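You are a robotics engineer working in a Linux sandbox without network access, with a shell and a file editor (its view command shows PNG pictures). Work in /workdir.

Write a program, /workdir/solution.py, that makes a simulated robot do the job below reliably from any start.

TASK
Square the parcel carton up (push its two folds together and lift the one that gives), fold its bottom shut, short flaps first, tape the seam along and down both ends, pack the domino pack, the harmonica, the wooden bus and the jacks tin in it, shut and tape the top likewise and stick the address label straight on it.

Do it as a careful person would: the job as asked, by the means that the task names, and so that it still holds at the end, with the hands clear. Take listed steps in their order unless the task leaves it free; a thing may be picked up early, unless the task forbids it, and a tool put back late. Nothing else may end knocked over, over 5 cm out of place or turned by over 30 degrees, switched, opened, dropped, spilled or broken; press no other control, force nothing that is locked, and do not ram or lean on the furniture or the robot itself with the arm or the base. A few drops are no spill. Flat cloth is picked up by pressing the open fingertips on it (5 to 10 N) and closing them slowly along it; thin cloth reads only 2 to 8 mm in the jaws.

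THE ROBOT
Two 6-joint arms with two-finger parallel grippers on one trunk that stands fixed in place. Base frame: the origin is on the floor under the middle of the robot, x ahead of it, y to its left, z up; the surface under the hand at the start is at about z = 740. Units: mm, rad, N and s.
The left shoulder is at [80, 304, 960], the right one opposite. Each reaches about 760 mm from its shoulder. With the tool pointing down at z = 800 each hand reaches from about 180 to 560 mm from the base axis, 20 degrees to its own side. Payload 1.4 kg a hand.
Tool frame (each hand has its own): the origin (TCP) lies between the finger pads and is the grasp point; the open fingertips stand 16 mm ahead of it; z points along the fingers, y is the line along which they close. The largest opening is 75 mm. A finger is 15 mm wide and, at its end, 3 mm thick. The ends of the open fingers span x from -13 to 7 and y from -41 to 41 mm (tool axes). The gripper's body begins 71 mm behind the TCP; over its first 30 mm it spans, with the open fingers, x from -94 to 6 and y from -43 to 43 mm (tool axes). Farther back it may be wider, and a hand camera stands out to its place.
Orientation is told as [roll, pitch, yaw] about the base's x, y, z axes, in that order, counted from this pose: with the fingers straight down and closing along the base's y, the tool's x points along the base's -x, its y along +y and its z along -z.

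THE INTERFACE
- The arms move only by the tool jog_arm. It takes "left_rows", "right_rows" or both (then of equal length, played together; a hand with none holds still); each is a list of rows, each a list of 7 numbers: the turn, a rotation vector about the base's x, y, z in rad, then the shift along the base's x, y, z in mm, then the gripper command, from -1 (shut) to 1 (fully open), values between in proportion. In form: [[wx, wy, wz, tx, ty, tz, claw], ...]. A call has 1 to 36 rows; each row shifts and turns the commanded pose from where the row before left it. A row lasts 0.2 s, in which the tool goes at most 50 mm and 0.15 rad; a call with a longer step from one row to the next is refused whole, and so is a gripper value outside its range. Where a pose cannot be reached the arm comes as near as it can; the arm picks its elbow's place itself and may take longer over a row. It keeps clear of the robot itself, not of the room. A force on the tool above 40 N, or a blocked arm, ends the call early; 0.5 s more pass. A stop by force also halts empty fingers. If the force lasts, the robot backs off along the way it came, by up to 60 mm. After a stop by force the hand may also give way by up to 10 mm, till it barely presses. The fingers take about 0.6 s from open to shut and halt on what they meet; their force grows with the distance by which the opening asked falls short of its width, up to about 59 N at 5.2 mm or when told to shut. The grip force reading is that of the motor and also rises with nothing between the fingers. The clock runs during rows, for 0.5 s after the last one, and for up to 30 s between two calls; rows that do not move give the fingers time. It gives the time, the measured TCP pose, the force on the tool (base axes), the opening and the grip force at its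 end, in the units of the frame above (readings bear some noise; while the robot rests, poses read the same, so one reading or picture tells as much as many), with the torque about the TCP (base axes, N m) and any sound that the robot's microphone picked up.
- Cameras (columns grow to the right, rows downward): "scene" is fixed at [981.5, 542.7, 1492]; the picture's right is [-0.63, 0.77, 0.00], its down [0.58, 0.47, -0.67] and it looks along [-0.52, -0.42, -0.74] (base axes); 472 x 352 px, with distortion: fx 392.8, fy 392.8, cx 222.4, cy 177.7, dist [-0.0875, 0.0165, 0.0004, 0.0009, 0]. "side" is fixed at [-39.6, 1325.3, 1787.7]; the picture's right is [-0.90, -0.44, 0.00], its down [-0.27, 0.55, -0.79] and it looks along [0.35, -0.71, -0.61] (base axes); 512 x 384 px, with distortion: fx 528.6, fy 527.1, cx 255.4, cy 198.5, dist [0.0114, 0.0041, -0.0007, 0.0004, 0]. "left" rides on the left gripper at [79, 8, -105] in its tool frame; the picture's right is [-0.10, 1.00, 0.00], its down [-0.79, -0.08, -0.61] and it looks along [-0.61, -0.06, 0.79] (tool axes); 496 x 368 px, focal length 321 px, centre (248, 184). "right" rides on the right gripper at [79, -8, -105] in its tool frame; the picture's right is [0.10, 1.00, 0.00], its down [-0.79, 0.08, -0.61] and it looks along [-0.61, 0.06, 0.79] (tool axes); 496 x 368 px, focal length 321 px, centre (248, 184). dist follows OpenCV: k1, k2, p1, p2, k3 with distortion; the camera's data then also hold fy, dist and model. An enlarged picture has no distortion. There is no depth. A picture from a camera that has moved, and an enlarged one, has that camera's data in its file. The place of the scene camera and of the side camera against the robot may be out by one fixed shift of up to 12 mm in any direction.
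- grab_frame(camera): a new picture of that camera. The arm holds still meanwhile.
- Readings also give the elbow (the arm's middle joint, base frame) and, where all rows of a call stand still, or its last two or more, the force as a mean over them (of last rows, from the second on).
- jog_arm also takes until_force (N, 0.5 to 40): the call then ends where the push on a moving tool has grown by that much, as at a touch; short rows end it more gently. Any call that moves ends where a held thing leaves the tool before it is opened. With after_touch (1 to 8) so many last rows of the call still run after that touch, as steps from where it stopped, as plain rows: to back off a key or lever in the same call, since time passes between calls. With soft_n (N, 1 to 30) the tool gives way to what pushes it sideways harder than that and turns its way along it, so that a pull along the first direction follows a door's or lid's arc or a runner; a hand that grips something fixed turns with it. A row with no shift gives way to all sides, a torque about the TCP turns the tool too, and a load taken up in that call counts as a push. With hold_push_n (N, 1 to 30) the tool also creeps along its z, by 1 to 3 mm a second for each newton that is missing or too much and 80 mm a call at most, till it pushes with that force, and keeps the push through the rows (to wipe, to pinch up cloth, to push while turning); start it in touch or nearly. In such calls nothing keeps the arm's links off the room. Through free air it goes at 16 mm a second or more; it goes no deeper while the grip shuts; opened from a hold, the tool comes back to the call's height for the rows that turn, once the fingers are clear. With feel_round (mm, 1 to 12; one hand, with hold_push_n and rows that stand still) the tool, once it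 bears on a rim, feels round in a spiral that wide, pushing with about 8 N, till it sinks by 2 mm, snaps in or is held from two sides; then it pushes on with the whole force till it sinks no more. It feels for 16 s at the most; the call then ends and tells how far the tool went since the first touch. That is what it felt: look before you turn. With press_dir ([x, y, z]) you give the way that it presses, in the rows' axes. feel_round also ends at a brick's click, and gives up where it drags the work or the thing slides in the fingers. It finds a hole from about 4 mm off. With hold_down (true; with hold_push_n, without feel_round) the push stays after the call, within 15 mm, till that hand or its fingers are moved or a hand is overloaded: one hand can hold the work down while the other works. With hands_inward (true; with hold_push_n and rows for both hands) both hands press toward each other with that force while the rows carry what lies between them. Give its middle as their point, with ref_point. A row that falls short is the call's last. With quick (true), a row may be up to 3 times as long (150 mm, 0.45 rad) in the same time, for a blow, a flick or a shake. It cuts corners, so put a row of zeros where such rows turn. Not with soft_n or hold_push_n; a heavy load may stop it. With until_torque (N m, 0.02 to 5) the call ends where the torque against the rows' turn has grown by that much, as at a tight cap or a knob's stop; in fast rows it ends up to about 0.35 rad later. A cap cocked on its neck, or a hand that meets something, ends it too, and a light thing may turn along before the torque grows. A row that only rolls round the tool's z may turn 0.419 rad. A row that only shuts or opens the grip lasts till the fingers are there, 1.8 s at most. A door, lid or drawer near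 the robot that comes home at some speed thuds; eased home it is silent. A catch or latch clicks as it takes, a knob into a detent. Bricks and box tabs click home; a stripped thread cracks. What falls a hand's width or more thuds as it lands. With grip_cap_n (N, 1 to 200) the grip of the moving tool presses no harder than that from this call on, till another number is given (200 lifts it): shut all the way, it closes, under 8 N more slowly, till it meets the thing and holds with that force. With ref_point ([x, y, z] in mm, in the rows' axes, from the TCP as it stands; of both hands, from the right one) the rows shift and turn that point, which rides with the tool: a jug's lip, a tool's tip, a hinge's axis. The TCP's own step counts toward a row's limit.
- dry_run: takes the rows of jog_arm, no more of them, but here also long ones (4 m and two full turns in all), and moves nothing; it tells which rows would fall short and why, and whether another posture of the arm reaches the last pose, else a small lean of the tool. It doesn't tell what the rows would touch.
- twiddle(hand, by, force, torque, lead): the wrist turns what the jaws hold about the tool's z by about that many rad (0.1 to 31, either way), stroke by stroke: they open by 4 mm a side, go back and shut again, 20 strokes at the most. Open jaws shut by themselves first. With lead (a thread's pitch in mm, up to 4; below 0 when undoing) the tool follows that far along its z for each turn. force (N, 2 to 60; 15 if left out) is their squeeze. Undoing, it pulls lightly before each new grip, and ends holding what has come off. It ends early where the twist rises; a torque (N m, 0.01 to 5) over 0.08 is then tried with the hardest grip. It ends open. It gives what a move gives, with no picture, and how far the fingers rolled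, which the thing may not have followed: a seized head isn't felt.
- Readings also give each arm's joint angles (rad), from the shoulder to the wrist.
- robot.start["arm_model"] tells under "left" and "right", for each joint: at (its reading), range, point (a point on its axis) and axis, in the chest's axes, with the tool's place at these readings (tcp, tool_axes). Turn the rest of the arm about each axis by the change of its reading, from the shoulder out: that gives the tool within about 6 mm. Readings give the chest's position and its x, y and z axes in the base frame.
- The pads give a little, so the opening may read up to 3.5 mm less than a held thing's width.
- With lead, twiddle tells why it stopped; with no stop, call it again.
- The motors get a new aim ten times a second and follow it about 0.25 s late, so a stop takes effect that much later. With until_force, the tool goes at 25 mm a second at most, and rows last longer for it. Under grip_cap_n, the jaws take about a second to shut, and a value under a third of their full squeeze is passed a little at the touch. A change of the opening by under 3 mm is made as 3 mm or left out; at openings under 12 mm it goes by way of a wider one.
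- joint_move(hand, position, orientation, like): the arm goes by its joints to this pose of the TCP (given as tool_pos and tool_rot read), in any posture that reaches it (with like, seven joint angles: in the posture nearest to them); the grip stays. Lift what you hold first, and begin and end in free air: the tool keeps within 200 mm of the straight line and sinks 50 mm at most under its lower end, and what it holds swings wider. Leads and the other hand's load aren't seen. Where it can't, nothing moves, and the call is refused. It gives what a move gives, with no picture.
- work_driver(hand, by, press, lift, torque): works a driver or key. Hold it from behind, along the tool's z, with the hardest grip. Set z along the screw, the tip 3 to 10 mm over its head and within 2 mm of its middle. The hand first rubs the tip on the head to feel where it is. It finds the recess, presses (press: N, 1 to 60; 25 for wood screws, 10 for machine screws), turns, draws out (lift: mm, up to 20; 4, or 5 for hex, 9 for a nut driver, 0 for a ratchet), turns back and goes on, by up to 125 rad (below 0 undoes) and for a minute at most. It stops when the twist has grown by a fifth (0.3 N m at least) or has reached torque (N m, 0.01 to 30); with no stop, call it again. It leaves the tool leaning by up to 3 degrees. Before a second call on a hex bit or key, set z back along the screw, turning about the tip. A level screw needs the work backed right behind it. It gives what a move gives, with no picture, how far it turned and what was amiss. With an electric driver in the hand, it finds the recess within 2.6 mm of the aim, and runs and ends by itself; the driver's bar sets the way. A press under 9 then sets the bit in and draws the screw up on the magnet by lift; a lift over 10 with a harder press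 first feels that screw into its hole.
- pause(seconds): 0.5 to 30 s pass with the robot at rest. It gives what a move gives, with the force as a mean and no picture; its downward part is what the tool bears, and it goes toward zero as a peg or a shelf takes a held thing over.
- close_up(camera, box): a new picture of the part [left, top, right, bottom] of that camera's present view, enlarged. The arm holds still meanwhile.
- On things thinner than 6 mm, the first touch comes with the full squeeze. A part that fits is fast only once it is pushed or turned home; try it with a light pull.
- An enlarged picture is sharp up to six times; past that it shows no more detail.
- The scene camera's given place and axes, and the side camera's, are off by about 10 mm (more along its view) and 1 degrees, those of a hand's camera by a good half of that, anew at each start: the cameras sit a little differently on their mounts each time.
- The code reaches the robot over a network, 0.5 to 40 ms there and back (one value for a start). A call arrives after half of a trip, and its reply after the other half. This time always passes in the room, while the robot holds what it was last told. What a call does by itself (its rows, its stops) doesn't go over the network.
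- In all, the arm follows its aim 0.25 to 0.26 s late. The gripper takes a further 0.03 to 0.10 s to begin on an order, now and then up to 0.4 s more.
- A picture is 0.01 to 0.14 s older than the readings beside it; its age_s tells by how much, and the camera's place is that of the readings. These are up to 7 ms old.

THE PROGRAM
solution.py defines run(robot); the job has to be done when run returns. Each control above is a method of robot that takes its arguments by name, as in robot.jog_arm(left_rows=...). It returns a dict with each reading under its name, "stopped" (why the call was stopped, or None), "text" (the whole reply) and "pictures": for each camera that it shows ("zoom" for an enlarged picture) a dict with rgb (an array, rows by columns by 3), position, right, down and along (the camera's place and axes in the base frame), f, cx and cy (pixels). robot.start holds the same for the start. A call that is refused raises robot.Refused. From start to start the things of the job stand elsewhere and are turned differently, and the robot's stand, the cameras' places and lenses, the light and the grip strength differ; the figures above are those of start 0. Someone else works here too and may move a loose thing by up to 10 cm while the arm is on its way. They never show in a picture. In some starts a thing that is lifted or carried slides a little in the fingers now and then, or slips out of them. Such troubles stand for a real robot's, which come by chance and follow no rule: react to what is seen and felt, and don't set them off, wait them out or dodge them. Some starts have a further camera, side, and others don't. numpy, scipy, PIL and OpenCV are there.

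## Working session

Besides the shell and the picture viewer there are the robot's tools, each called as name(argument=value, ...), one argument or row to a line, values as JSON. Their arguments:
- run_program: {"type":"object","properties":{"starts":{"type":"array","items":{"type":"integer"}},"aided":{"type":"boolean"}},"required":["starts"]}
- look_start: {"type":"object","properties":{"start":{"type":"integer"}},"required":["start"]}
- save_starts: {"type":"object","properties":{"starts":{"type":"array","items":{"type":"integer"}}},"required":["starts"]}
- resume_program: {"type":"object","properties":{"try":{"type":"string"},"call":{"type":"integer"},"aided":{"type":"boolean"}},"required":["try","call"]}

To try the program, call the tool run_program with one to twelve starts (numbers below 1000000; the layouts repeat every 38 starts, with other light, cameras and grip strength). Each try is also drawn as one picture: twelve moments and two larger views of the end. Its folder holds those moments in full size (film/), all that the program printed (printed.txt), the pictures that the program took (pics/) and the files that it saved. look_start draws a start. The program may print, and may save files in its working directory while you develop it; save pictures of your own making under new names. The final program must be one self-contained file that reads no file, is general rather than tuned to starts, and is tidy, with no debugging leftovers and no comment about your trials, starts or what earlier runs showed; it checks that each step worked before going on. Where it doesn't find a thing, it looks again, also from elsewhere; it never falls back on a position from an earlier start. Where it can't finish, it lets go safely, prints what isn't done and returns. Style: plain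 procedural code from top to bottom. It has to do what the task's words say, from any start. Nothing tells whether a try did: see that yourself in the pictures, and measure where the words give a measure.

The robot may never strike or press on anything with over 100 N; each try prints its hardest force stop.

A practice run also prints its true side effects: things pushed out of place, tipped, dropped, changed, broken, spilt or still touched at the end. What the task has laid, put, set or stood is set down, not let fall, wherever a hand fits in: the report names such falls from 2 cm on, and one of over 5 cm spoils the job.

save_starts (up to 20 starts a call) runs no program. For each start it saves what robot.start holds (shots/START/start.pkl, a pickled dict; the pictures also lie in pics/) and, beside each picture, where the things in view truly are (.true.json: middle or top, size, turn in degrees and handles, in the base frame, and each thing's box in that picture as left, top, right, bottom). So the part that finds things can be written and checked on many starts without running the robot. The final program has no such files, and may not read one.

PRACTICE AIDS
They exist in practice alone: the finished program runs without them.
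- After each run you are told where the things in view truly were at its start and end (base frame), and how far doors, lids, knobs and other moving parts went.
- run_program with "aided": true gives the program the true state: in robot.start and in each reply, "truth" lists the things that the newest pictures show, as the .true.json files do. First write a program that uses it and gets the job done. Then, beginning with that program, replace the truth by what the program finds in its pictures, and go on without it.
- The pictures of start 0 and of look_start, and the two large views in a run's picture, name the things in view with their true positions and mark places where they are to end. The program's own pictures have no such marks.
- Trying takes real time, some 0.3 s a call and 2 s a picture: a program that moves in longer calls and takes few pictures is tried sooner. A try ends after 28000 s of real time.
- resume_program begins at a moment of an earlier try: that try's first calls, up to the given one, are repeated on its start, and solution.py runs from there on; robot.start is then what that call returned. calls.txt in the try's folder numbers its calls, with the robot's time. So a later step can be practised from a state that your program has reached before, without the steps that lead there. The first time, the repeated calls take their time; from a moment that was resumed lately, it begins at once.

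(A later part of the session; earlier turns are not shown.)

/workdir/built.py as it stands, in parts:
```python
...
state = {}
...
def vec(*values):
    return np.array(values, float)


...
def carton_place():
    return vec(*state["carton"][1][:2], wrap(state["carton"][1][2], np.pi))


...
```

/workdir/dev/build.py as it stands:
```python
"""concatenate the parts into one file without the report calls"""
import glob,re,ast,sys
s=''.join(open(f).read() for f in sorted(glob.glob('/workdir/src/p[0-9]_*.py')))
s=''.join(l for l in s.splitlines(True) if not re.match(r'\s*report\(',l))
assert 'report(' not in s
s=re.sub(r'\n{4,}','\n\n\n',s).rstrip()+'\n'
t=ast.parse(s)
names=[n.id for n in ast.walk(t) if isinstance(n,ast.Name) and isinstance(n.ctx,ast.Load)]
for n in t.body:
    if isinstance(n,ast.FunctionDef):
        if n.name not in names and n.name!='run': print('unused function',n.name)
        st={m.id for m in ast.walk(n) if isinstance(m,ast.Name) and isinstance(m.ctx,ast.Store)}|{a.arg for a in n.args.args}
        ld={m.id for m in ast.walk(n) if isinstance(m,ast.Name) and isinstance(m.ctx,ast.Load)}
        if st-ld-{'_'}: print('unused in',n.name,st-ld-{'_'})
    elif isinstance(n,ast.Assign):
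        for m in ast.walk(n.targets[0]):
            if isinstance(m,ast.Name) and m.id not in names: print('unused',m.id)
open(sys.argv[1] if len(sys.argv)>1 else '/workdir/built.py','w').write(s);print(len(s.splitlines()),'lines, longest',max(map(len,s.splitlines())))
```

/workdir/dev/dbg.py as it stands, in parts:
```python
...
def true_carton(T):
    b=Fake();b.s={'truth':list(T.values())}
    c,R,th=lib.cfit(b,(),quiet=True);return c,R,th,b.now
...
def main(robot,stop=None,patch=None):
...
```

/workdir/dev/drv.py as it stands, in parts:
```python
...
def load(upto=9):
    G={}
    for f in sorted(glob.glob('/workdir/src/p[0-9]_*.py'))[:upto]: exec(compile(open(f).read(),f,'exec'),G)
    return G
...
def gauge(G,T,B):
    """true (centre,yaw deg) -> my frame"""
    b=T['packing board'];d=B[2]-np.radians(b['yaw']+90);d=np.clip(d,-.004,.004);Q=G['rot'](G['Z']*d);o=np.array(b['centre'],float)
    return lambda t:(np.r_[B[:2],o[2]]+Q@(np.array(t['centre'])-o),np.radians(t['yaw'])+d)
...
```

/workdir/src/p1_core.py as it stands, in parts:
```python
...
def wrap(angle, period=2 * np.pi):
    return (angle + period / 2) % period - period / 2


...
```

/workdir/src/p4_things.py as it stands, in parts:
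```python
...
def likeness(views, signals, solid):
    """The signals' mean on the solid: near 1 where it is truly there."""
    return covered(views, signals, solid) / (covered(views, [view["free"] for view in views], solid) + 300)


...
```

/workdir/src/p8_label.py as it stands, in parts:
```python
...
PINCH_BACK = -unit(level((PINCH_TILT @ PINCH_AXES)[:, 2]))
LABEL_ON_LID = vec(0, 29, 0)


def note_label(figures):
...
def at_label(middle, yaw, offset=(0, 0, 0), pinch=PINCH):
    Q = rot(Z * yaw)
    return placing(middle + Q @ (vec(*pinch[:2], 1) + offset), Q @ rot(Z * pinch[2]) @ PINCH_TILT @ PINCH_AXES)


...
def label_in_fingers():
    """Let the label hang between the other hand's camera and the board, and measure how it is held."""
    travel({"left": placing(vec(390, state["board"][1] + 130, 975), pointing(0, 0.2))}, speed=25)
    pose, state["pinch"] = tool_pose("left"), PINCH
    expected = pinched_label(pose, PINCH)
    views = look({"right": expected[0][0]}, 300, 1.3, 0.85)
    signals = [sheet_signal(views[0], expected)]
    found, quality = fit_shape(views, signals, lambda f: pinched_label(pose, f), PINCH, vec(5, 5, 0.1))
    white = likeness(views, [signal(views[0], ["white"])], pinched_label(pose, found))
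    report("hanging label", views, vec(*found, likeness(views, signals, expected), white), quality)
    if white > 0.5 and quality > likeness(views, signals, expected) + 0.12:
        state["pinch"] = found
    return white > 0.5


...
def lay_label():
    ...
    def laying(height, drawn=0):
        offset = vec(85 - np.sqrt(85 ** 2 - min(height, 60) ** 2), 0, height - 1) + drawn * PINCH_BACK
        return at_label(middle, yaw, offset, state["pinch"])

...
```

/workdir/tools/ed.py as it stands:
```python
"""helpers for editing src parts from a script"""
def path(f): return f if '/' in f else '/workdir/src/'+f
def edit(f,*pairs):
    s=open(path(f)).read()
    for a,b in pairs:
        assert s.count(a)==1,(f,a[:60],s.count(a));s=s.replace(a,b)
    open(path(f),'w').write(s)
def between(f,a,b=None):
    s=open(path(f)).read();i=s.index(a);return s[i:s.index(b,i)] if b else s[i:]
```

```bash
cd /workdir; cat > /tmp/ls.py <<'E'
import sys;sys.path.insert(0,'/workdir/dev');sys.path.insert(0,'/workdir/tools')
from dbg import *
G=load();globals().update({k:v for k,v in G.items() if k not in('load','overlay')});deg=np.degrees
for d in sorted(glob.glob('/workdir/runs/09[34]*/')):
    L=sorted(glob.glob(d+'rep/*_label.pkl'));H=[f for f in L if 'hanging' in f];L=[f for f in L if f not in H]
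    if not H or 'start50' in d: continue
    Hh=pickle.load(open(H[-1],'rb'));R=pickle.load(open(L[-1],'rb'));R1=pickle.load(open(L[-2],'rb'));F=pickle.load(open(L[0],'rb'));state.update(R['state'])
    g=gauge(G,R['all'],state['board']);c,Q,th,_=true_carton(R['all']);dy=g(dict(centre=[0,0,0],yaw=0))[1];ty=wrap(np.arctan2(Q[1,0],Q[0,0])+dy,np.pi)
    lc,ly=g(R['T']['address label']);ly=wrap(ly+np.pi/2,np.pi);l1=wrap(g(R1['T']['address label'])[1]+np.pi/2,np.pi)
    cc=g(dict(centre=c,yaw=0))[0]
    print(d[14:25],'est-true carton %.1f'%deg(carton_place()[2]-ty),'label-est %.1f (first %.1f)'%(deg(ly-carton_place()[2]),deg(l1-carton_place()[2])),'label-true %.1f'%deg(ly-ty),'pinch %.1f used %.1f'%(deg(Hh['found'][2]),deg(state['pinch'][2])),'pos',((lc-cc)@rot(Z*ty))[:2].round(),'yaw %.0f'%deg(ty))
E
python3 /tmp/ls.py; for s in 76 77 80 81 82 85 86; do grep -A7 "flat q" runs/094_start$s/log.txt | grep -m1 -B1 "^  .[0-9]*. r r" | cut -c1-60 | tr '\n' ' '; echo; done
```

```text
093_start40 est-true carton -10.0 label-est -4.1 (first -4.1) label-true -14.1 pinch -1.3 used -1.3 pos [ 5. 10.] yaw 30
093_start45 est-true carton -9.1 label-est -0.8 (first -0.8) label-true -9.9 pinch -0.3 used -0.3 pos [15. 16.] yaw 23
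093_start46 est-true carton 0.7 label-est -0.8 (first -0.8) label-true -0.1 pinch -0.6 used -0.6 pos [ 4. 32.] yaw 19
093_start67 est-true carton -8.8 label-est -5.0 (first -5.0) label-true -13.9 pinch -1.2 used -1.2 pos [ 8. 15.] yaw 32
093_start71 est-true carton -0.3 label-est -0.9 (first -0.9) label-true -1.2 pinch -1.0 used -1.0 pos [ 5. 48.] yaw 18
094_start77 est-true carton -9.6 label-est -1.5 (first -1.5) label-true -11.1 pinch 0.1 used 0.0 pos [ 5. 13.] yaw 31
094_start80 est-true carton -25.6 label-est -4.3 (first -4.3) label-true -29.8 pinch 1.4 used 0.0 pos [  4. -10.] yaw 45
094_start81 est-true carton -2.4 label-est -3.3 (first -3.3) label-true -5.7 pinch 1.8 used 0.0 pos [ 3. 29.] yaw 25
094_start82 est-true carton 0.0 label-est -0.3 (first -0.3) label-true -0.3 pinch -0.0 used 0.0 pos [-0. 26.] yaw 23
094_start85 est-true carton -9.7 label-est -0.5 (first -0.5) label-true -10.2 pinch 0.0 used 0.0 pos [ 6. 15.] yaw 31
094_start87 est-true carton -8.6 label-est 1.1 (first 1.1) label-true -7.5 pinch -0.2 used 0.0 pos [ 8. 15.] yaw 31
094_start89 est-true carton -0.1 label-est -3.3 (first -3.3) label-true -3.4 pinch 0.5 used 0.0 pos [ 0. 29.] yaw 23
094_start91 est-true carton -1.6 label-est -1.9 (first -1.9) label-true -3.6 pinch 0.1 used 0.0 pos [ 0. 31.] yaw 28
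  [58] l l [368. 140. 751.] F[-4. -3. 10.] w0.1    [59] r r [411. -85. 776.] F[-2. -1.  7.] w74.8  
  [66] l l [342. 150. 750.] F[ 0. -1.  6.] w0.2    [67] r r [342. -79. 775.] F[-1. -1.  7.] w74.5  
  [45] l l [312.  95. 750.] F[-4. -0. 11.] w0.0    [46] r r [ 351. -132.  774.] F[-2. -1. 10.] w74.8  
  [58] l l [347. 102. 751.] F[-3. -0. 10.] w0.0    [59] r r [ 390. -124.  774.] F[-2. -2.  4.] w74.8  
  [42] l l [374.  94. 751.] F[-5.  1. 12.] w0.0    [43] r r [ 420. -132.  775.] F[-2. -1.  4.] w74.8  
  [61] l l [362. -16. 752.] F[-5.  1. 11.] w0.0    [62] r r [ 401. -243.  775.] F[ 1. -1.  3.] w74.9  
  [53] l l [329. 137. 751.] F[-2. -3.  9.] w0.0    [54] r r [377. -90. 775.] F[ 0. -1.  6.] w74.9  
```

```bash
cd /workdir; cat > /tmp/e.py <<'E'
import sys;sys.path.insert(0,'/workdir/tools')
from ed import *
edit('p8_label.py',
("quality > likeness(views, signals, expected) + 0.12","quality > likeness(views, signals, expected) + 0.03"),
("""        return at_label(middle, yaw, offset, state["pinch"])""","""        return at_label(middle, yaw + LABEL_LAG, offset, state["pinch"])"""),
("""LABEL_ON_LID = vec(0, 29, 0)
""","""LABEL_ON_LID = vec(0, 29, 0)
LABEL_LAG = 0.025                       # the turn that the label loses as the fingers draw out
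"""))
E
python3 /tmp/e.py; cat > solution.py <<'E'
import sys;sys.path.insert(0,'/workdir/dev')
import dbg
def run(robot): dbg.main(robot)
E
python3 dev/build.py; cd dev; OMP_NUM_THREADS=1 timeout 550 python3 feas.py 14 16 17 0 2>&1 | tail -8 | cut -c1-300
```

```text
2098 lines, longest 135
14 [351.  45.]
16 [505. -70.] | e wooden bus: ik 2r3
17 [509. -33.]
0 [518.  73.] | n for taping: ik 0r3 | the label on: tries -127
```

run_program(
  starts=[76,79,86,90,92,93,94,95,96,97,98,99],
  aided=true,
)

```text
start 76: the program ran to its end; ended at 1304 s after 439 calls; force stops 0; side effects: none; picture: runs/096_start76/film.png
truly, at the start (base frame, mm): parcel carton middle [517.0, 148.0, 751.0], turned -89.0 degrees; domino pack middle [355.0, 418.0, 763.0], turned 24.0 degrees; parcel carton inside top [477.0, 148.0, 827.0], turned -89.0 degrees; harmonica middle [328.0, 251.0, 757.0], turned 107.0 degrees; wooden bus middle [631.0, -331.0, 764.0], turned 180.0 degrees; jacks tin middle [474.0, 353.0, 763.0], turned -79.0 degrees; address label middle [582.0, 384.0, 824.0], turned -89.0 degrees; parcel carton back bottom flap middle [435.0, -3.0, 760.0], turned to 0.0 degrees (shut 90.0, open 0.0); parcel carton right bottom flap middle [439.0, -38.0, 753.0], turned to -0.0 degrees (shut 90.0, open 0.0); parcel carton left bottom flap middle [437.0, 182.0, 757.0], turned to 0.0 degrees (shut 90.0, open 0.0); parcel carton front bottom flap middle [433.0, 147.0, 751.0], turned to 0.0 degrees (shut 90.0, open 0.0); parcel carton back wall middle [519.0, -2.0, 760.0], turned to 178.0 degrees (shut 90.0, open 0.0); parcel carton left wall middle [517.0, 183.0, 757.0], turned to 2.0 degrees (shut 90.0, open 0.0); packing board middle [518.0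, 73.0, 744.0], turned -89.0 degrees; label feeder middle [615.0, 384.0, 786.0], turned -89.0 degrees; red tape gun middle [505.0, -228.0, 778.0], turned 3.0 degrees
truly, at the end (base frame, mm): parcel carton middle [407.0, 6.0, 796.0], turned 23.0 degrees; domino pack middle [443.0, -63.0, 770.0], turned 23.0 degrees; parcel carton inside top [436.0, -65.0, 757.0], turned 23.0 degrees; harmonica middle [458.0, -103.0, 766.0], turned 23.0 degrees; wooden bus middle [423.0, -22.0, 767.0], turned -156.0 degrees; jacks tin middle [445.0, -62.0, 798.0], turned -175.0 degrees; address label middle [434.0, -42.0, 844.0], turned -67.0 degrees; parcel carton left top flap middle [371.0, -91.0, 836.0], turned to 93.4 degrees (shut 90.0, open 0.0); parcel carton back top flap middle [457.0, -98.0, 842.0], turned to 90.3 degrees (shut 90.0, open 0.0); parcel carton left wall middle [336.0, -107.0, 796.0], turned to 87.4 degrees (shut 90.0, open 0.0); red tape gun middle [508.0, -220.0, 778.0], turned 2.0 degrees; parcel carton back wall middle [472.0, -133.0, 796.0], turned to 92.6 degrees (shut 90.0, open 0.0); label feeder middle [615.0, 385.0, 786.0], turned -89.0 degrees; parcel carton left bottom flap middle [371.0, -91.0, 754.0], turned to 89.7 degrees (shut 90.0, open 0.0); parcel carton front top flap middle [421.0, -29.0, 842.0], turned to 90.4 degrees (shut 90.0, open 0.0); parcel carton back bottom flap middle [457.0, -98.0, 751.0], turned to 90.0 degrees (shut 90.0, open 0.0)
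truly, parts that move: parcel carton back bottom flap turns from 90 (shut) to 0 (open) degrees: 0 at the start, -8.2 to 90.4 on the way, 90 at the end; parcel carton right bottom flap turns from 90 (shut) to 0 (open) degrees: -0 at the start, -0 to 156.7 on the way, 89.8 at the end; parcel carton left bottom flap turns from 90 (shut) to 0 (open) degrees: 0 at the start, -0.1 to 156.6 on the way, 89.7 at the end; parcel carton front bottom flap turns from 90 (shut) to 0 (open) degrees: 0 at the start, -0.6 to 90.4 on the way, 90 at the end; parcel carton back wall turns from 90 (shut) to 0 (open) degrees: 178 at the start, 50.2 to 178 on the way, 92.6 at the end; parcel carton left wall turns from 90 (shut) to 0 (open) degrees: 2 at the start, 2 to 129.8 on the way, 87.4 at the end; parcel carton left top flap turns from 90 (shut) to 0 (open) degrees: 0 at the start, 0 to 156 on the way, 93.4 at the end; parcel carton front top flap turns from 90 (shut) to 0 (open) degrees: 0 at the start, 0 to 90.4 on the way, 90.4 at the end
[437] The label lies 1 degrees off the seam's line.

start 79: the program ran to its end; ended at 873 s after 367 calls; force stops 0; side effects: none; picture: runs/096_start79/film.png
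truly, at the start (base frame, mm): parcel carton middle [507.0, 69.0, 751.0], turned -90.0 degrees; domino pack middle [392.0, 302.0, 763.0], turned 100.0 degrees; parcel carton inside top [467.0, 69.0, 827.0], turned -90.0 degrees; harmonica middle [346.0, 144.0, 759.0], turned 88.0 degrees; wooden bus middle [552.0, -423.0, 764.0], turned 152.0 degrees; jacks tin middle [472.0, 321.0, 763.0], turned 72.0 degrees; address label middle [577.0, 303.0, 824.0], turned -90.0 degrees; parcel carton back bottom flap middle [422.0, -80.0, 760.0], turned to 0.0 degrees (shut 90.0, open 0.0); parcel carton left bottom flap middle [427.0, 105.0, 757.0], turned to 0.0 degrees (shut 90.0, open 0.0); parcel carton right bottom flap middle [425.0, -115.0, 753.0], turned to -0.0 degrees (shut 90.0, open 0.0); parcel carton front bottom flap middle [423.0, 70.0, 751.0], turned to 0.0 degrees (shut 90.0, open 0.0); parcel carton left wall middle [507.0, 104.0, 757.0], turned to 2.0 degrees (shut 90.0, open 0.0); parcel carton back wall middle [505.0, -81.0, 760.0], turned to 178.0 degrees (shut 90.0, open 0.0); packing board middle [506.0, -6.0, 744.0], turned -90.0 degrees; parcel carton right wall middle [505.0, -116.0, 753.0], turned to 2.0 degrees (shut 90.0, open 0.0); label feeder middle [610.0, 303.0, 786.0], turned -90.0 degrees
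truly, at the end (base frame, mm): parcel carton middle [379.0, 27.0, 796.0], turned -10.0 degrees; domino pack middle [392.0, 302.0, 763.0], turned 100.0 degrees; parcel carton inside top [366.0, -49.0, 757.0], turned -10.0 degrees; harmonica middle [362.0, -92.0, 767.0], turned -10.0 degrees; wooden bus middle [368.0, -244.0, 764.0], turned 150.0 degrees; jacks tin middle [472.0, 321.0, 763.0], turned 72.0 degrees; address label middle [577.0, 303.0, 824.0], turned -90.0 degrees; parcel carton back top flap middle [360.0, -126.0, 880.0], turned to -0.3 degrees (shut 90.0, open 0.0); parcel carton front top flap middle [379.0, 26.0, 880.0], turned to 0.9 degrees (shut 90.0, open 0.0); parcel carton left top flap middle [260.0, -30.0, 876.0], turned to 1.1 degrees (shut 90.0, open 0.0); parcel carton back wall middle [360.0, -125.0, 796.0], turned to 92.6 degrees (shut 90.0, open 0.0); parcel carton right top flap middle [480.0, -68.0, 876.0], turned to 0.0 degrees (shut 90.0, open 0.0); parcel carton left wall middle [259.0, -30.0, 796.0], turned to 87.4 degrees (shut 90.0, open 0.0); parcel carton left bottom flap middle [297.0, -35.0, 755.0], turned to 90.1 degrees (shut 90.0, open 0.0); parcel carton back bottom flap middle [366.0, -88.0, 751.0], turned to 90.3 degrees (shut 90.0, open 0.0); parcel carton front bottom flap middle [373.0, -11.0, 751.0], turned to 90.3 degrees (shut 90.0, open 0.0)
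truly, parts that move: parcel carton back bottom flap turns from 90 (shut) to 0 (open) degrees: 0 at the start, -4.9 to 90.4 on the way, 90.3 at the end; parcel carton left bottom flap turns from 90 (shut) to 0 (open) degrees: 0 at the start, -0.1 to 156.3 on the way, 90.1 at the end; parcel carton right bottom flap turns from 90 (shut) to 0 (open) degrees: -0 at the start, -0.3 to 156 on the way, 90.3 at the end; parcel carton front bottom flap turns from 90 (shut) to 0 (open) degrees: 0 at the start, -0.6 to 90.4 on the way, 90.3 at the end; parcel carton left wall turns from 90 (shut) to 0 (open) degrees: 2 at the start, 2 to 130.2 on the way, 87.4 at the end; parcel carton back wall turns from 90 (shut) to 0 (open) degrees: 178 at the start, 49.8 to 178 on the way, 92.6 at the end; parcel carton right wall turns from 90 (shut) to 0 (open) degrees: 2 at the start, 2 to 130.2 on the way, 87.4 at the end; parcel carton left top flap turns from 90 (shut) to 0 (open) degrees: 0 at the start, 0 to 1.2 on the way, 1.1 at the end
[265] Could not pack the wooden bus: the wooden bus cannot be taken
[308] Could not pack the wooden bus: the wooden bus cannot be taken
[358] Could not pack the wooden bus: the wooden bus cannot be taken
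FAILED pack the wooden bus

start 86: the program ran to its end; ended at 1232 s after 415 calls; force stops 0; side effects: none; picture: runs/096_start86/film.png
truly, at the start (base frame, mm): parcel carton middle [469.0, 159.0, 751.0], turned -91.0 degrees; domino pack middle [303.0, 492.0, 763.0], turned 61.0 degrees; parcel carton inside top [429.0, 159.0, 827.0], turned -91.0 degrees; harmonica middle [391.0, 325.0, 759.0], turned 157.0 degrees; wooden bus middle [463.0, -359.0, 764.0], turned -174.0 degrees; jacks tin middle [430.0, 410.0, 763.0], turned -53.0 degrees; address label middle [541.0, 392.0, 824.0], turned -91.0 degrees; parcel carton back bottom flap middle [382.0, 10.0, 760.0], turned to 0.0 degrees (shut 90.0, open 0.0); parcel carton right bottom flap middle [385.0, -25.0, 753.0], turned to -0.0 degrees (shut 90.0, open 0.0); parcel carton left bottom flap middle [389.0, 195.0, 757.0], turned to 0.0 degrees (shut 90.0, open 0.0); parcel carton back wall middle [466.0, 9.0, 760.0], turned to 178.0 degrees (shut 90.0, open 0.0); parcel carton front bottom flap middle [385.0, 160.0, 751.0], turned to 0.0 degrees (shut 90.0, open 0.0); parcel carton right wall middle [465.0, -27.0, 753.0], turned to 2.0 degrees (shut 90.0, open 0.0); packing board middle [467.0, 84.0, 744.0], turned -91.0 degrees; parcel carton left wall middle [469.0, 194.0, 757.0], turned to 2.0 degrees (shut 90.0, open 0.0); parcel carton back top flap middle [550.0, 7.0, 760.0], turned to 0.0 degrees (shut 90.0, open 0.0)
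truly, at the end (base frame, mm): parcel carton middle [403.0, 20.0, 796.0], turned 24.0 degrees; domino pack middle [442.0, -51.0, 770.0], turned 24.0 degrees; parcel carton inside top [434.0, -51.0, 757.0], turned 24.0 degrees; harmonica middle [458.0, -91.0, 766.0], turned -157.0 degrees; wooden bus middle [421.0, -10.0, 767.0], turned -152.0 degrees; jacks tin middle [443.0, -49.0, 798.0], turned -166.0 degrees; address label middle [428.0, -27.0, 844.0], turned -66.0 degrees; red tape gun middle [454.0, -210.0, 778.0], turned -1.0 degrees; label feeder middle [575.0, 392.0, 786.0], turned -91.0 degrees; parcel carton left top flap middle [368.0, -78.0, 836.0], turned to 93.3 degrees (shut 90.0, open 0.0); parcel carton back top flap middle [455.0, -84.0, 842.0], turned to 90.3 degrees (shut 90.0, open 0.0); parcel carton left wall middle [334.0, -94.0, 796.0], turned to 87.7 degrees (shut 90.0, open 0.0); parcel carton back wall middle [470.0, -119.0, 796.0], turned to 92.3 degrees (shut 90.0, open 0.0); teal painting shirt middle [431.0, 679.0, 772.0], its own corners (two of the hem, then the upper outer ends) [[346.0, 665.0, 742.0], [423.0, 683.0, 741.0], [479.0, 581.0, 741.0], [374.0, 753.0, 741.0]], the middle of its top edge [521.0, 652.0, 742.0], 20% lying open; parcel carton left bottom flap middle [368.0, -78.0, 754.0], turned to 89.7 degrees (shut 90.0, open 0.0); parcel carton front top flap middle [418.0, -15.0, 842.0], turned to 90.4 degrees (shut 90.0, open 0.0)
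truly, parts that move: parcel carton back bottom flap turns from 90 (shut) to 0 (open) degrees: 0 at the start, -5.8 to 90.4 on the way, 90 at the end; parcel carton right bottom flap turns from 90 (shut) to 0 (open) degrees: -0 at the start, -0.4 to 155.9 on the way, 89.7 at the end; parcel carton left bottom flap turns from 90 (shut) to 0 (open) degrees: 0 at the start, -0.5 to 155.1 on the way, 89.7 at the end; parcel carton back wall turns from 90 (shut) to 0 (open) degrees: 178 at the start, 49 to 178 on the way, 92.3 at the end; parcel carton front bottom flap turns from 90 (shut) to 0 (open) degrees: 0 at the start, -0.8 to 90.4 on the way, 90 at the end; parcel carton right wall turns from 90 (shut) to 0 (open) degrees: 2 at the start, 2 to 131 on the way, 87.7 at the end; parcel carton left wall turns from 90 (shut) to 0 (open) degrees: 2 at the start, 2 to 131 on the way, 87.7 at the end; parcel carton back top flap turns from 90 (shut) to 0 (open) degrees: 0 at the start, -1.6 to 90.4 on the way, 90.3 at the end
[413] The label lies 1 degrees off the seam's line.

start 90: the program ran to its end; ended at 1520 s after 520 calls; force stops 1, the hardest at 51 N; side effects: none; picture: runs/096_start90/film.png
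truly, at the start (base frame, mm): parcel carton middle [353.0, 120.0, 751.0], turned -91.0 degrees; domino pack middle [242.0, 479.0, 763.0], turned -151.0 degrees; parcel carton inside top [313.0, 121.0, 827.0], turned -91.0 degrees; harmonica middle [219.0, 308.0, 759.0], turned -77.0 degrees; wooden bus middle [288.0, -402.0, 764.0], turned 35.0 degrees; jacks tin middle [335.0, 373.0, 763.0], turned -4.0 degrees; address label middle [426.0, 354.0, 824.0], turned -91.0 degrees; parcel carton back bottom flap middle [266.0, -28.0, 760.0], turned to 0.0 degrees (shut 90.0, open 0.0); parcel carton back wall middle [349.0, -30.0, 760.0], turned to 178.0 degrees (shut 90.0, open 0.0); packing board middle [351.0, 45.0, 744.0], turned -91.0 degrees; parcel carton front bottom flap middle [269.0, 122.0, 751.0], turned to 0.0 degrees (shut 90.0, open 0.0); parcel carton left bottom flap middle [274.0, 157.0, 757.0], turned to 0.0 degrees (shut 90.0, open 0.0); parcel carton left wall middle [354.0, 155.0, 757.0], turned to 2.0 degrees (shut 90.0, open 0.0); parcel carton back top flap middle [433.0, -32.0, 760.0], turned to 0.0 degrees (shut 90.0, open 0.0); label feeder middle [459.0, 353.0, 786.0], turned -91.0 degrees; parcel carton front top flap middle [437.0, 118.0, 751.0], turned to 0.0 degrees (shut 90.0, open 0.0)
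truly, at the end (base frame, mm): parcel carton middle [395.0, 5.0, 796.0], turned 26.0 degrees; domino pack middle [434.0, -65.0, 770.0], turned -154.0 degrees; parcel carton inside top [429.0, -64.0, 757.0], turned 26.0 degrees; harmonica middle [453.0, -105.0, 766.0], turned 30.0 degrees; wooden bus middle [412.0, -21.0, 767.0], turned 27.0 degrees; jacks tin middle [439.0, -63.0, 798.0], turned -115.0 degrees; address label middle [422.0, -36.0, 844.0], turned -65.0 degrees; label feeder middle [460.0, 355.0, 786.0], turned -92.0 degrees; red tape gun middle [394.0, -249.0, 778.0], turned -1.0 degrees; parcel carton left top flap middle [365.0, -94.0, 837.0], turned to 91.8 degrees (shut 90.0, open 0.0); parcel carton left wall middle [332.0, -112.0, 796.0], turned to 87.4 degrees (shut 90.0, open 0.0); teal painting shirt middle [331.0, 629.0, 772.0], its own corners (two of the hem, then the upper outer ends) [[246.0, 615.0, 742.0], [323.0, 633.0, 741.0], [379.0, 531.0, 741.0], [274.0, 703.0, 741.0]], the middle of its top edge [421.0, 602.0, 742.0], 20% lying open; parcel carton back top flap middle [452.0, -96.0, 842.0], turned to 90.3 degrees (shut 90.0, open 0.0); parcel carton back wall middle [469.0, -130.0, 796.0], turned to 92.6 degrees (shut 90.0, open 0.0); parcel carton left bottom flap middle [365.0, -94.0, 754.0], turned to 89.7 degrees (shut 90.0, open 0.0); parcel carton front top flap middle [412.0, -29.0, 842.0], turned to 90.3 degrees (shut 90.0, open 0.0)
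truly, parts that move: parcel carton back bottom flap turns from 90 (shut) to 0 (open) degrees: 0 at the start, -4.5 to 90.4 on the way, 90 at the end; parcel carton back wall turns from 90 (shut) to 0 (open) degrees: 178 at the start, 49.4 to 178 on the way, 92.6 at the end; parcel carton front bottom flap turns from 90 (shut) to 0 (open) degrees: 0 at the start, -2.2 to 90.4 on the way, 90 at the end; parcel carton left bottom flap turns from 90 (shut) to 0 (open) degrees: 0 at the start, -1.4 to 154.7 on the way, 89.7 at the end; parcel carton left wall turns from 90 (shut) to 0 (open) degrees: 2 at the start, 2 to 130.6 on the way, 87.4 at the end; parcel carton back top flap turns from 90 (shut) to 0 (open) degrees: 0 at the start, -2.2 to 90.4 on the way, 90.3 at the end; parcel carton front top flap turns from 90 (shut) to 0 (open) degrees: 0 at the start, -0.4 to 90.4 on the way, 90.3 at the end; parcel carton left top flap turns from 90 (shut) to 0 (open) degrees: 0 at the start, 0 to 153.9 on the way, 91.8 at the end
[197] Could not tape the bottom: stopped in row 3 (right hand): the force on the tool passed its limit at 51 N (the readings are from af
[301] Could not pack the wooden bus: stopped in row 8 (right hand): the held thing left the tool; the commanded pose is now the measured
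[304] The wooden bus has slipped from the fingers.
[518] The label lies 2 degrees off the seam's line.

start 92: the program ran to its end; ended at 1192 s after 401 calls; force stops 0; side effects: none; picture: runs/096_start92/film.png
truly, at the start (base frame, mm): parcel carton middle [505.0, 5.0, 751.0], turned -90.0 degrees; domino pack middle [440.0, 330.0, 763.0], turned -2.0 degrees; parcel carton inside top [465.0, 5.0, 827.0], turned -90.0 degrees; harmonica middle [417.0, 204.0, 759.0], turned -135.0 degrees; wooden bus middle [538.0, -520.0, 764.0], turned -134.0 degrees; jacks tin middle [555.0, 373.0, 763.0], turned -171.0 degrees; address label middle [573.0, 240.0, 824.0], turned -90.0 degrees; parcel carton back bottom flap middle [421.0, -145.0, 760.0], turned to 0.0 degrees (shut 90.0, open 0.0); parcel carton front bottom flap middle [421.0, 5.0, 751.0], turned to 0.0 degrees (shut 90.0, open 0.0); parcel carton left bottom flap middle [425.0, 40.0, 757.0], turned to 0.0 degrees (shut 90.0, open 0.0); parcel carton right bottom flap middle [425.0, -180.0, 753.0], turned to -0.0 degrees (shut 90.0, open 0.0); packing board middle [505.0, -70.0, 744.0], turned -90.0 degrees; parcel carton back wall middle [505.0, -145.0, 760.0], turned to 178.0 degrees (shut 90.0, open 0.0); parcel carton left wall middle [505.0, 40.0, 757.0], turned to 2.0 degrees (shut 90.0, open 0.0); parcel carton right wall middle [505.0, -180.0, 753.0], turned to 2.0 degrees (shut 90.0, open 0.0); teal painting shirt middle [481.0, 529.0, 772.0], its own corners (two of the hem, then the upper outer ends) [[396.0, 515.0, 742.0], [473.0, 533.0, 741.0], [529.0, 431.0, 741.0], [424.0, 603.0, 741.0]], the middle of its top edge [571.0, 502.0, 742.0], 20% lying open
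truly, at the end (base frame, mm): parcel carton middle [402.0, -8.0, 796.0], turned 19.0 degrees; domino pack middle [435.0, -78.0, 770.0], turned 18.0 degrees; parcel carton inside top [427.0, -81.0, 757.0], turned 19.0 degrees; harmonica middle [451.0, -120.0, 766.0], turned 20.0 degrees; wooden bus middle [415.0, -32.0, 767.0], turned 25.0 degrees; jacks tin middle [438.0, -77.0, 798.0], turned 121.0 degrees; address label middle [428.0, -53.0, 844.0], turned -71.0 degrees; red tape gun middle [498.0, -372.0, 778.0], turned -1.0 degrees; teal painting shirt middle [481.0, 529.0, 772.0], its own corners (two of the hem, then the upper outer ends) [[396.0, 515.0, 742.0], [473.0, 533.0, 741.0], [529.0, 431.0, 741.0], [424.0, 603.0, 741.0]], the middle of its top edge [571.0, 502.0, 742.0], 20% lying open; parcel carton left top flap middle [360.0, -102.0, 837.0], turned to 91.4 degrees (shut 90.0, open 0.0); parcel carton back top flap middle [446.0, -115.0, 842.0], turned to 90.3 degrees (shut 90.0, open 0.0); parcel carton back wall middle [458.0, -151.0, 796.0], turned to 92.6 degrees (shut 90.0, open 0.0); parcel carton left wall middle [324.0, -116.0, 796.0], turned to 87.4 degrees (shut 90.0, open 0.0); parcel carton front top flap middle [414.0, -44.0, 842.0], turned to 90.3 degrees (shut 90.0, open 0.0); label feeder middle [606.0, 240.0, 786.0], turned -90.0 degrees; parcel carton left bottom flap middle [360.0, -102.0, 754.0], turned to 89.7 degrees (shut 90.0, open 0.0)
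truly, parts that move: parcel carton back bottom flap turns from 90 (shut) to 0 (open) degrees: 0 at the start, -4.7 to 90.5 on the way, 90 at the end; parcel carton front bottom flap turns from 90 (shut) to 0 (open) degrees: 0 at the start, -0.7 to 90.4 on the way, 90 at the end; parcel carton left bottom flap turns from 90 (shut) to 0 (open) degrees: 0 at the start, -0.5 to 156.1 on the way, 89.7 at the end; parcel carton right bottom flap turns from 90 (shut) to 0 (open) degrees: -0 at the start, -0 to 155.4 on the way, 89.7 at the end; parcel carton back wall turns from 90 (shut) to 0 (open) degrees: 178 at the start, 48.8 to 178 on the way, 92.6 at the end; parcel carton left wall turns from 90 (shut) to 0 (open) degrees: 2 at the start, 2 to 131.2 on the way, 87.4 at the end; parcel carton right wall turns from 90 (shut) to 0 (open) degrees: 2 at the start, 2 to 131.2 on the way, 87.4 at the end; parcel carton back top flap turns from 90 (shut) to 0 (open) degrees: 0 at the start, -1.9 to 90.4 on the way, 90.3 at the end
[399] The label lies 0 degrees off the seam's line.

start 93: the program ran to its end; ended at 724 s after 243 calls; force stops 0; side effects: parcel right is still touched; picture: runs/096_start93/film.png
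truly, at the start (base frame, mm): parcel carton middle [510.0, 42.0, 751.0], turned -91.0 degrees; domino pack middle [384.0, 383.0, 763.0], turned 12.0 degrees; parcel carton inside top [470.0, 43.0, 827.0], turned -91.0 degrees; harmonica middle [362.0, 218.0, 759.0], turned 135.0 degrees; wooden bus middle [454.0, -460.0, 764.0], turned 78.0 degrees; jacks tin middle [484.0, 284.0, 763.0], turned -125.0 degrees; address label middle [582.0, 276.0, 824.0], turned -91.0 degrees; red tape gun middle [488.0, -334.0, 778.0], turned 1.0 degrees; teal painting shirt middle [481.0, 579.0, 772.0], its own corners (two of the hem, then the upper outer ends) [[396.0, 565.0, 742.0], [473.0, 583.0, 741.0], [529.0, 481.0, 741.0], [424.0, 653.0, 741.0]], the middle of its top edge [571.0, 552.0, 742.0], 20% lying open; parcel carton right bottom flap middle [427.0, -142.0, 753.0], turned to -0.0 degrees (shut 90.0, open 0.0); parcel carton back bottom flap middle [424.0, -107.0, 760.0], turned to 0.0 degrees (shut 90.0, open 0.0); parcel carton back wall middle [508.0, -108.0, 760.0], turned to 178.0 degrees (shut 90.0, open 0.0)
truly, at the end (base frame, mm): parcel carton middle [274.0, -38.0, 862.0], turned -170.0 degrees; domino pack middle [384.0, 383.0, 763.0], turned 12.0 degrees; parcel carton inside top [275.0, -114.0, 903.0], turned -170.0 degrees; harmonica middle [362.0, 219.0, 759.0], turned 135.0 degrees; wooden bus middle [454.0, -460.0, 764.0], turned 78.0 degrees; jacks tin middle [484.0, 285.0, 763.0], turned -125.0 degrees; address label middle [582.0, 276.0, 824.0], turned -91.0 degrees; parcel carton back bottom flap middle [268.0, -163.0, 934.0], turned to 47.7 degrees (shut 90.0, open 0.0); parcel carton right bottom flap middle [203.0, -128.0, 883.0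], turned to 92.9 degrees (shut 90.0, open 0.0); parcel carton front bottom flap middle [260.0, -68.0, 929.0], turned to 53.3 degrees (shut 90.0, open 0.0); parcel carton back wall middle [292.0, -191.0, 867.0], turned to 92.6 degrees (shut 90.0, open 0.0); parcel carton left bottom flap middle [342.0, -101.0, 922.0], turned to 93.1 degrees (shut 90.0, open 0.0); parcel carton right wall middle [177.0, -133.0, 834.0], turned to 87.4 degrees (shut 90.0, open 0.0); parcel carton left wall middle [389.0, -96.0, 894.0], turned to 87.4 degrees (shut 90.0, open 0.0); parcel carton back top flap middle [315.0, -191.0, 786.0], turned to -0.6 degrees (shut 90.0, open 0.0); parcel carton left top flap middle [411.0, -96.0, 817.0], turned to 0.0 degrees (shut 90.0, open 0.0)
truly, parts that move: parcel carton right bottom flap turns from 90 (shut) to 0 (open) degrees: -0 at the start, -0.8 to 155.8 on the way, 92.9 at the end; parcel carton back bottom flap turns from 90 (shut) to 0 (open) degrees: 0 at the start, -7.7 to 90.4 on the way, 47.7 at the end; parcel carton back wall turns from 90 (shut) to 0 (open) degrees: 178 at the start, 48 to 178 on the way, 92.6 at the end; parcel carton left bottom flap turns from 90 (shut) to 0 (open) degrees: 0 at the start, -0.4 to 156.2 on the way, 93.1 at the end; parcel carton left wall turns from 90 (shut) to 0 (open) degrees: 2 at the start, 2 to 132 on the way, 87.4 at the end; parcel carton front bottom flap turns from 90 (shut) to 0 (open) degrees: 0 at the start, -0.6 to 90.7 on the way, 53.3 at the end; parcel carton left top flap turns from 90 (shut) to 0 (open) degrees: 0 at the start, 0 to 0 on the way, 0 at the end; parcel carton back top flap turns from 90 (shut) to 0 (open) degrees: 0 at the start, -2.1 to 4.6 on the way, -0.6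 at the end
[177] Could not tape the bottom: the seam is not taped from end to end
[213] Could not tape the bottom: the tape has not taken hold
[231] Could not tape the bottom: the ends of the seam are out of reach
FAILED tape the bottom

start 94: the program ran to its end; ended at 1237 s after 416 calls; force stops 0; side effects: none; picture: runs/096_start94/film.png
truly, at the start (base frame, mm): parcel carton middle [405.0, 5.0, 751.0], turned -90.0 degrees; domino pack middle [254.0, 326.0, 763.0], turned -155.0 degrees; parcel carton inside top [365.0, 5.0, 827.0], turned -90.0 degrees; harmonica middle [285.0, 215.0, 759.0], turned -93.0 degrees; wooden bus middle [344.0, -523.0, 761.0], turned -108.0 degrees; jacks tin middle [380.0, 366.0, 763.0], turned 164.0 degrees; address label middle [473.0, 240.0, 824.0], turned -90.0 degrees; red tape gun middle [389.0, -371.0, 778.0], turned 2.0 degrees; label feeder middle [506.0, 240.0, 786.0], turned -90.0 degrees; parcel carton left bottom flap middle [325.0, 40.0, 757.0], turned to 0.0 degrees (shut 90.0, open 0.0); parcel carton left wall middle [405.0, 40.0, 757.0], turned to 2.0 degrees (shut 90.0, open 0.0); parcel carton front bottom flap middle [321.0, 5.0, 751.0], turned to 0.0 degrees (shut 90.0, open 0.0); parcel carton left top flap middle [485.0, 40.0, 757.0], turned to 0.0 degrees (shut 90.0, open 0.0); parcel carton right bottom flap middle [325.0, -180.0, 753.0], turned to -0.0 degrees (shut 90.0, open 0.0); parcel carton right wall middle [405.0, -180.0, 753.0], turned to 2.0 degrees (shut 90.0, open 0.0); parcel carton back bottom flap middle [321.0, -145.0, 760.0], turned to 0.0 degrees (shut 90.0, open 0.0)
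truly, at the end (base frame, mm): parcel carton middle [417.0, -10.0, 796.0], turned 22.0 degrees; domino pack middle [450.0, -83.0, 770.0], turned -159.0 degrees; parcel carton inside top [446.0, -81.0, 757.0], turned 22.0 degrees; harmonica middle [465.0, -123.0, 766.0], turned -157.0 degrees; wooden bus middle [431.0, -34.0, 769.0], turned -150.0 degrees; jacks tin middle [452.0, -80.0, 798.0], turned 147.0 degrees; address label middle [443.0, -51.0, 844.0], turned -66.0 degrees; red tape gun middle [406.0, -371.0, 778.0], turned 2.0 degrees; teal painting shirt middle [381.0, 529.0, 772.0], its own corners (two of the hem, then the upper outer ends) [[296.0, 515.0, 742.0], [373.0, 533.0, 741.0], [429.0, 431.0, 741.0], [324.0, 603.0, 741.0]], the middle of its top edge [471.0, 502.0, 742.0], 20% lying open; label feeder middle [506.0, 240.0, 786.0], turned -90.0 degrees; parcel carton left top flap middle [380.0, -106.0, 837.0], turned to 91.3 degrees (shut 90.0, open 0.0); parcel carton left wall middle [345.0, -122.0, 796.0], turned to 87.4 degrees (shut 90.0, open 0.0); parcel carton back top flap middle [467.0, -115.0, 842.0], turned to 90.3 degrees (shut 90.0, open 0.0); parcel carton back wall middle [481.0, -150.0, 796.0], turned to 92.6 degrees (shut 90.0, open 0.0); parcel carton front top flap middle [432.0, -46.0, 842.0], turned to 90.3 degrees (shut 90.0, open 0.0); parcel carton left bottom flap middle [380.0, -106.0, 754.0], turned to 89.7 degrees (shut 90.0, open 0.0)
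truly, parts that move: parcel carton left bottom flap turns from 90 (shut) to 0 (open) degrees: 0 at the start, -0.9 to 155.7 on the way, 89.7 at the end; parcel carton left wall turns from 90 (shut) to 0 (open) degrees: 2 at the start, 2 to 132.1 on the way, 87.4 at the end; parcel carton front bottom flap turns from 90 (shut) to 0 (open) degrees: 0 at the start, -1 to 90.4 on the way, 90 at the end; parcel carton left top flap turns from 90 (shut) to 0 (open) degrees: 0 at the start, 0 to 153 on the way, 91.3 at the end; parcel carton right bottom flap turns from 90 (shut) to 0 (open) degrees: -0 at the start, -0.4 to 155.1 on the way, 89.8 at the end; parcel carton right wall turns from 90 (shut) to 0 (open) degrees: 2 at the start, 2 to 132.1 on the way, 87.4 at the end; parcel carton back bottom flap turns from 90 (shut) to 0 (open) degrees: 0 at the start, -4.6 to 90.4 on the way, 90 at the end; parcel carton back wall turns from 90 (shut) to 0 (open) degrees: 178 at the start, 47.9 to 178 on the way, 92.6 at the end
[414] The label lies 2 degrees off the seam's line.

start 95: the program ran to its end; ended at 769 s after 289 calls; force stops 0; side effects: none; picture: runs/096_start95/film.png
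truly, at the start (base frame, mm): parcel carton middle [455.0, -36.0, 751.0], turned -89.0 degrees; domino pack middle [306.0, 295.0, 763.0], turned 168.0 degrees; parcel carton inside top [415.0, -37.0, 827.0], turned -89.0 degrees; harmonica middle [289.0, 109.0, 759.0], turned -99.0 degrees; wooden bus middle [576.0, -547.0, 764.0], turned 64.0 degrees; jacks tin middle [412.0, 168.0, 763.0], turned -79.0 degrees; address label middle [520.0, 199.0, 824.0], turned -89.0 degrees; parcel carton left bottom flap middle [374.0, -2.0, 757.0], turned to 0.0 degrees (shut 90.0, open 0.0); parcel carton front bottom flap middle [371.0, -38.0, 751.0], turned to 0.0 degrees (shut 90.0, open 0.0); parcel carton back bottom flap middle [373.0, -187.0, 760.0], turned to 0.0 degrees (shut 90.0, open 0.0); parcel carton left wall middle [454.0, -1.0, 757.0], turned to 2.0 degrees (shut 90.0, open 0.0); parcel carton right bottom flap middle [377.0, -222.0, 753.0], turned to -0.0 degrees (shut 90.0, open 0.0); packing board middle [456.0, -111.0, 744.0], turned -89.0 degrees; parcel carton back wall middle [457.0, -186.0, 760.0], turned to 178.0 degrees (shut 90.0, open 0.0); label feeder middle [553.0, 200.0, 786.0], turned -89.0 degrees; parcel carton right wall middle [457.0, -222.0, 753.0], turned to 2.0 degrees (shut 90.0, open 0.0)
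truly, at the end (base frame, mm): parcel carton middle [418.0, -19.0, 870.0], turned -165.0 degrees; domino pack middle [307.0, 295.0, 763.0], turned 168.0 degrees; parcel carton inside top [438.0, -93.0, 910.0], turned -165.0 degrees; harmonica middle [410.0, 278.0, 759.0], turned 66.0 degrees; wooden bus middle [576.0, -547.0, 764.0], turned 64.0 degrees; jacks tin middle [412.0, 168.0, 763.0], turned -79.0 degrees; address label middle [520.0, 199.0, 824.0], turned -89.0 degrees; parcel carton right bottom flap middle [364.0, -115.0, 912.0], turned to 91.1 degrees (shut 90.0, open 0.0); parcel carton back bottom flap middle [442.0, -132.0, 916.0], turned to 90.3 degrees (shut 90.0, open 0.0); parcel carton front bottom flap middle [428.0, -56.0, 916.0], turned to 90.4 degrees (shut 90.0, open 0.0); parcel carton right wall middle [327.0, -123.0, 870.0], turned to 87.5 degrees (shut 90.0, open 0.0); parcel carton back wall middle [452.0, -169.0, 870.0], turned to 92.5 degrees (shut 90.0, open 0.0); parcel carton left bottom flap middle [506.0, -73.0, 910.0], turned to 93.7 degrees (shut 90.0, open 0.0); parcel carton left wall middle [543.0, -65.0, 870.0], turned to 87.5 degrees (shut 90.0, open 0.0); parcel carton right top flap middle [327.0, -123.0, 791.0], turned to 0.0 degrees (shut 90.0, open 0.0); parcel carton front top flap middle [418.0, -19.0, 787.0], turned to 0.6 degrees (shut 90.0, open 0.0)
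truly, parts that move: parcel carton left bottom flap turns from 90 (shut) to 0 (open) degrees: 0 at the start, -0.1 to 156.8 on the way, 93.7 at the end; parcel carton front bottom flap turns from 90 (shut) to 0 (open) degrees: 0 at the start, -0.7 to 90.4 on the way, 90.4 at the end; parcel carton back bottom flap turns from 90 (shut) to 0 (open) degrees: 0 at the start, -4.6 to 90.5 on the way, 90.3 at the end; parcel carton left wall turns from 90 (shut) to 0 (open) degrees: 2 at the start, 2 to 129.9 on the way, 87.5 at the end; parcel carton right bottom flap turns from 90 (shut) to 0 (open) degrees: -0 at the start, -0 to 152.9 on the way, 91.1 at the end; parcel carton back wall turns from 90 (shut) to 0 (open) degrees: 178 at the start, 50.1 to 178 on the way, 92.5 at the end; parcel carton right wall turns from 90 (shut) to 0 (open) degrees: 2 at the start, 2 to 129.9 on the way, 87.5 at the end; parcel carton back top flap turns from 90 (shut) to 0 (open) degrees: 0 at the start, -0.5 to 3.7 on the way, 1.1 at the end
[167] Could not tape the bottom: a pose is out of reach
[170] Could not free the left hand: a pose is out of reach
[217] Could not tape the bottom: a pose is out of reach
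[220] Could not free the left hand: a pose is out of reach
[267] Could not tape the bottom: a pose is out of reach
[270] Could not free the left hand: a pose is out of reach
FAILED tape the bottom

start 96: the program ran to its end; ended at 1210 s after 412 calls; force stops 0; side effects: none; picture: runs/096_start96/film.png
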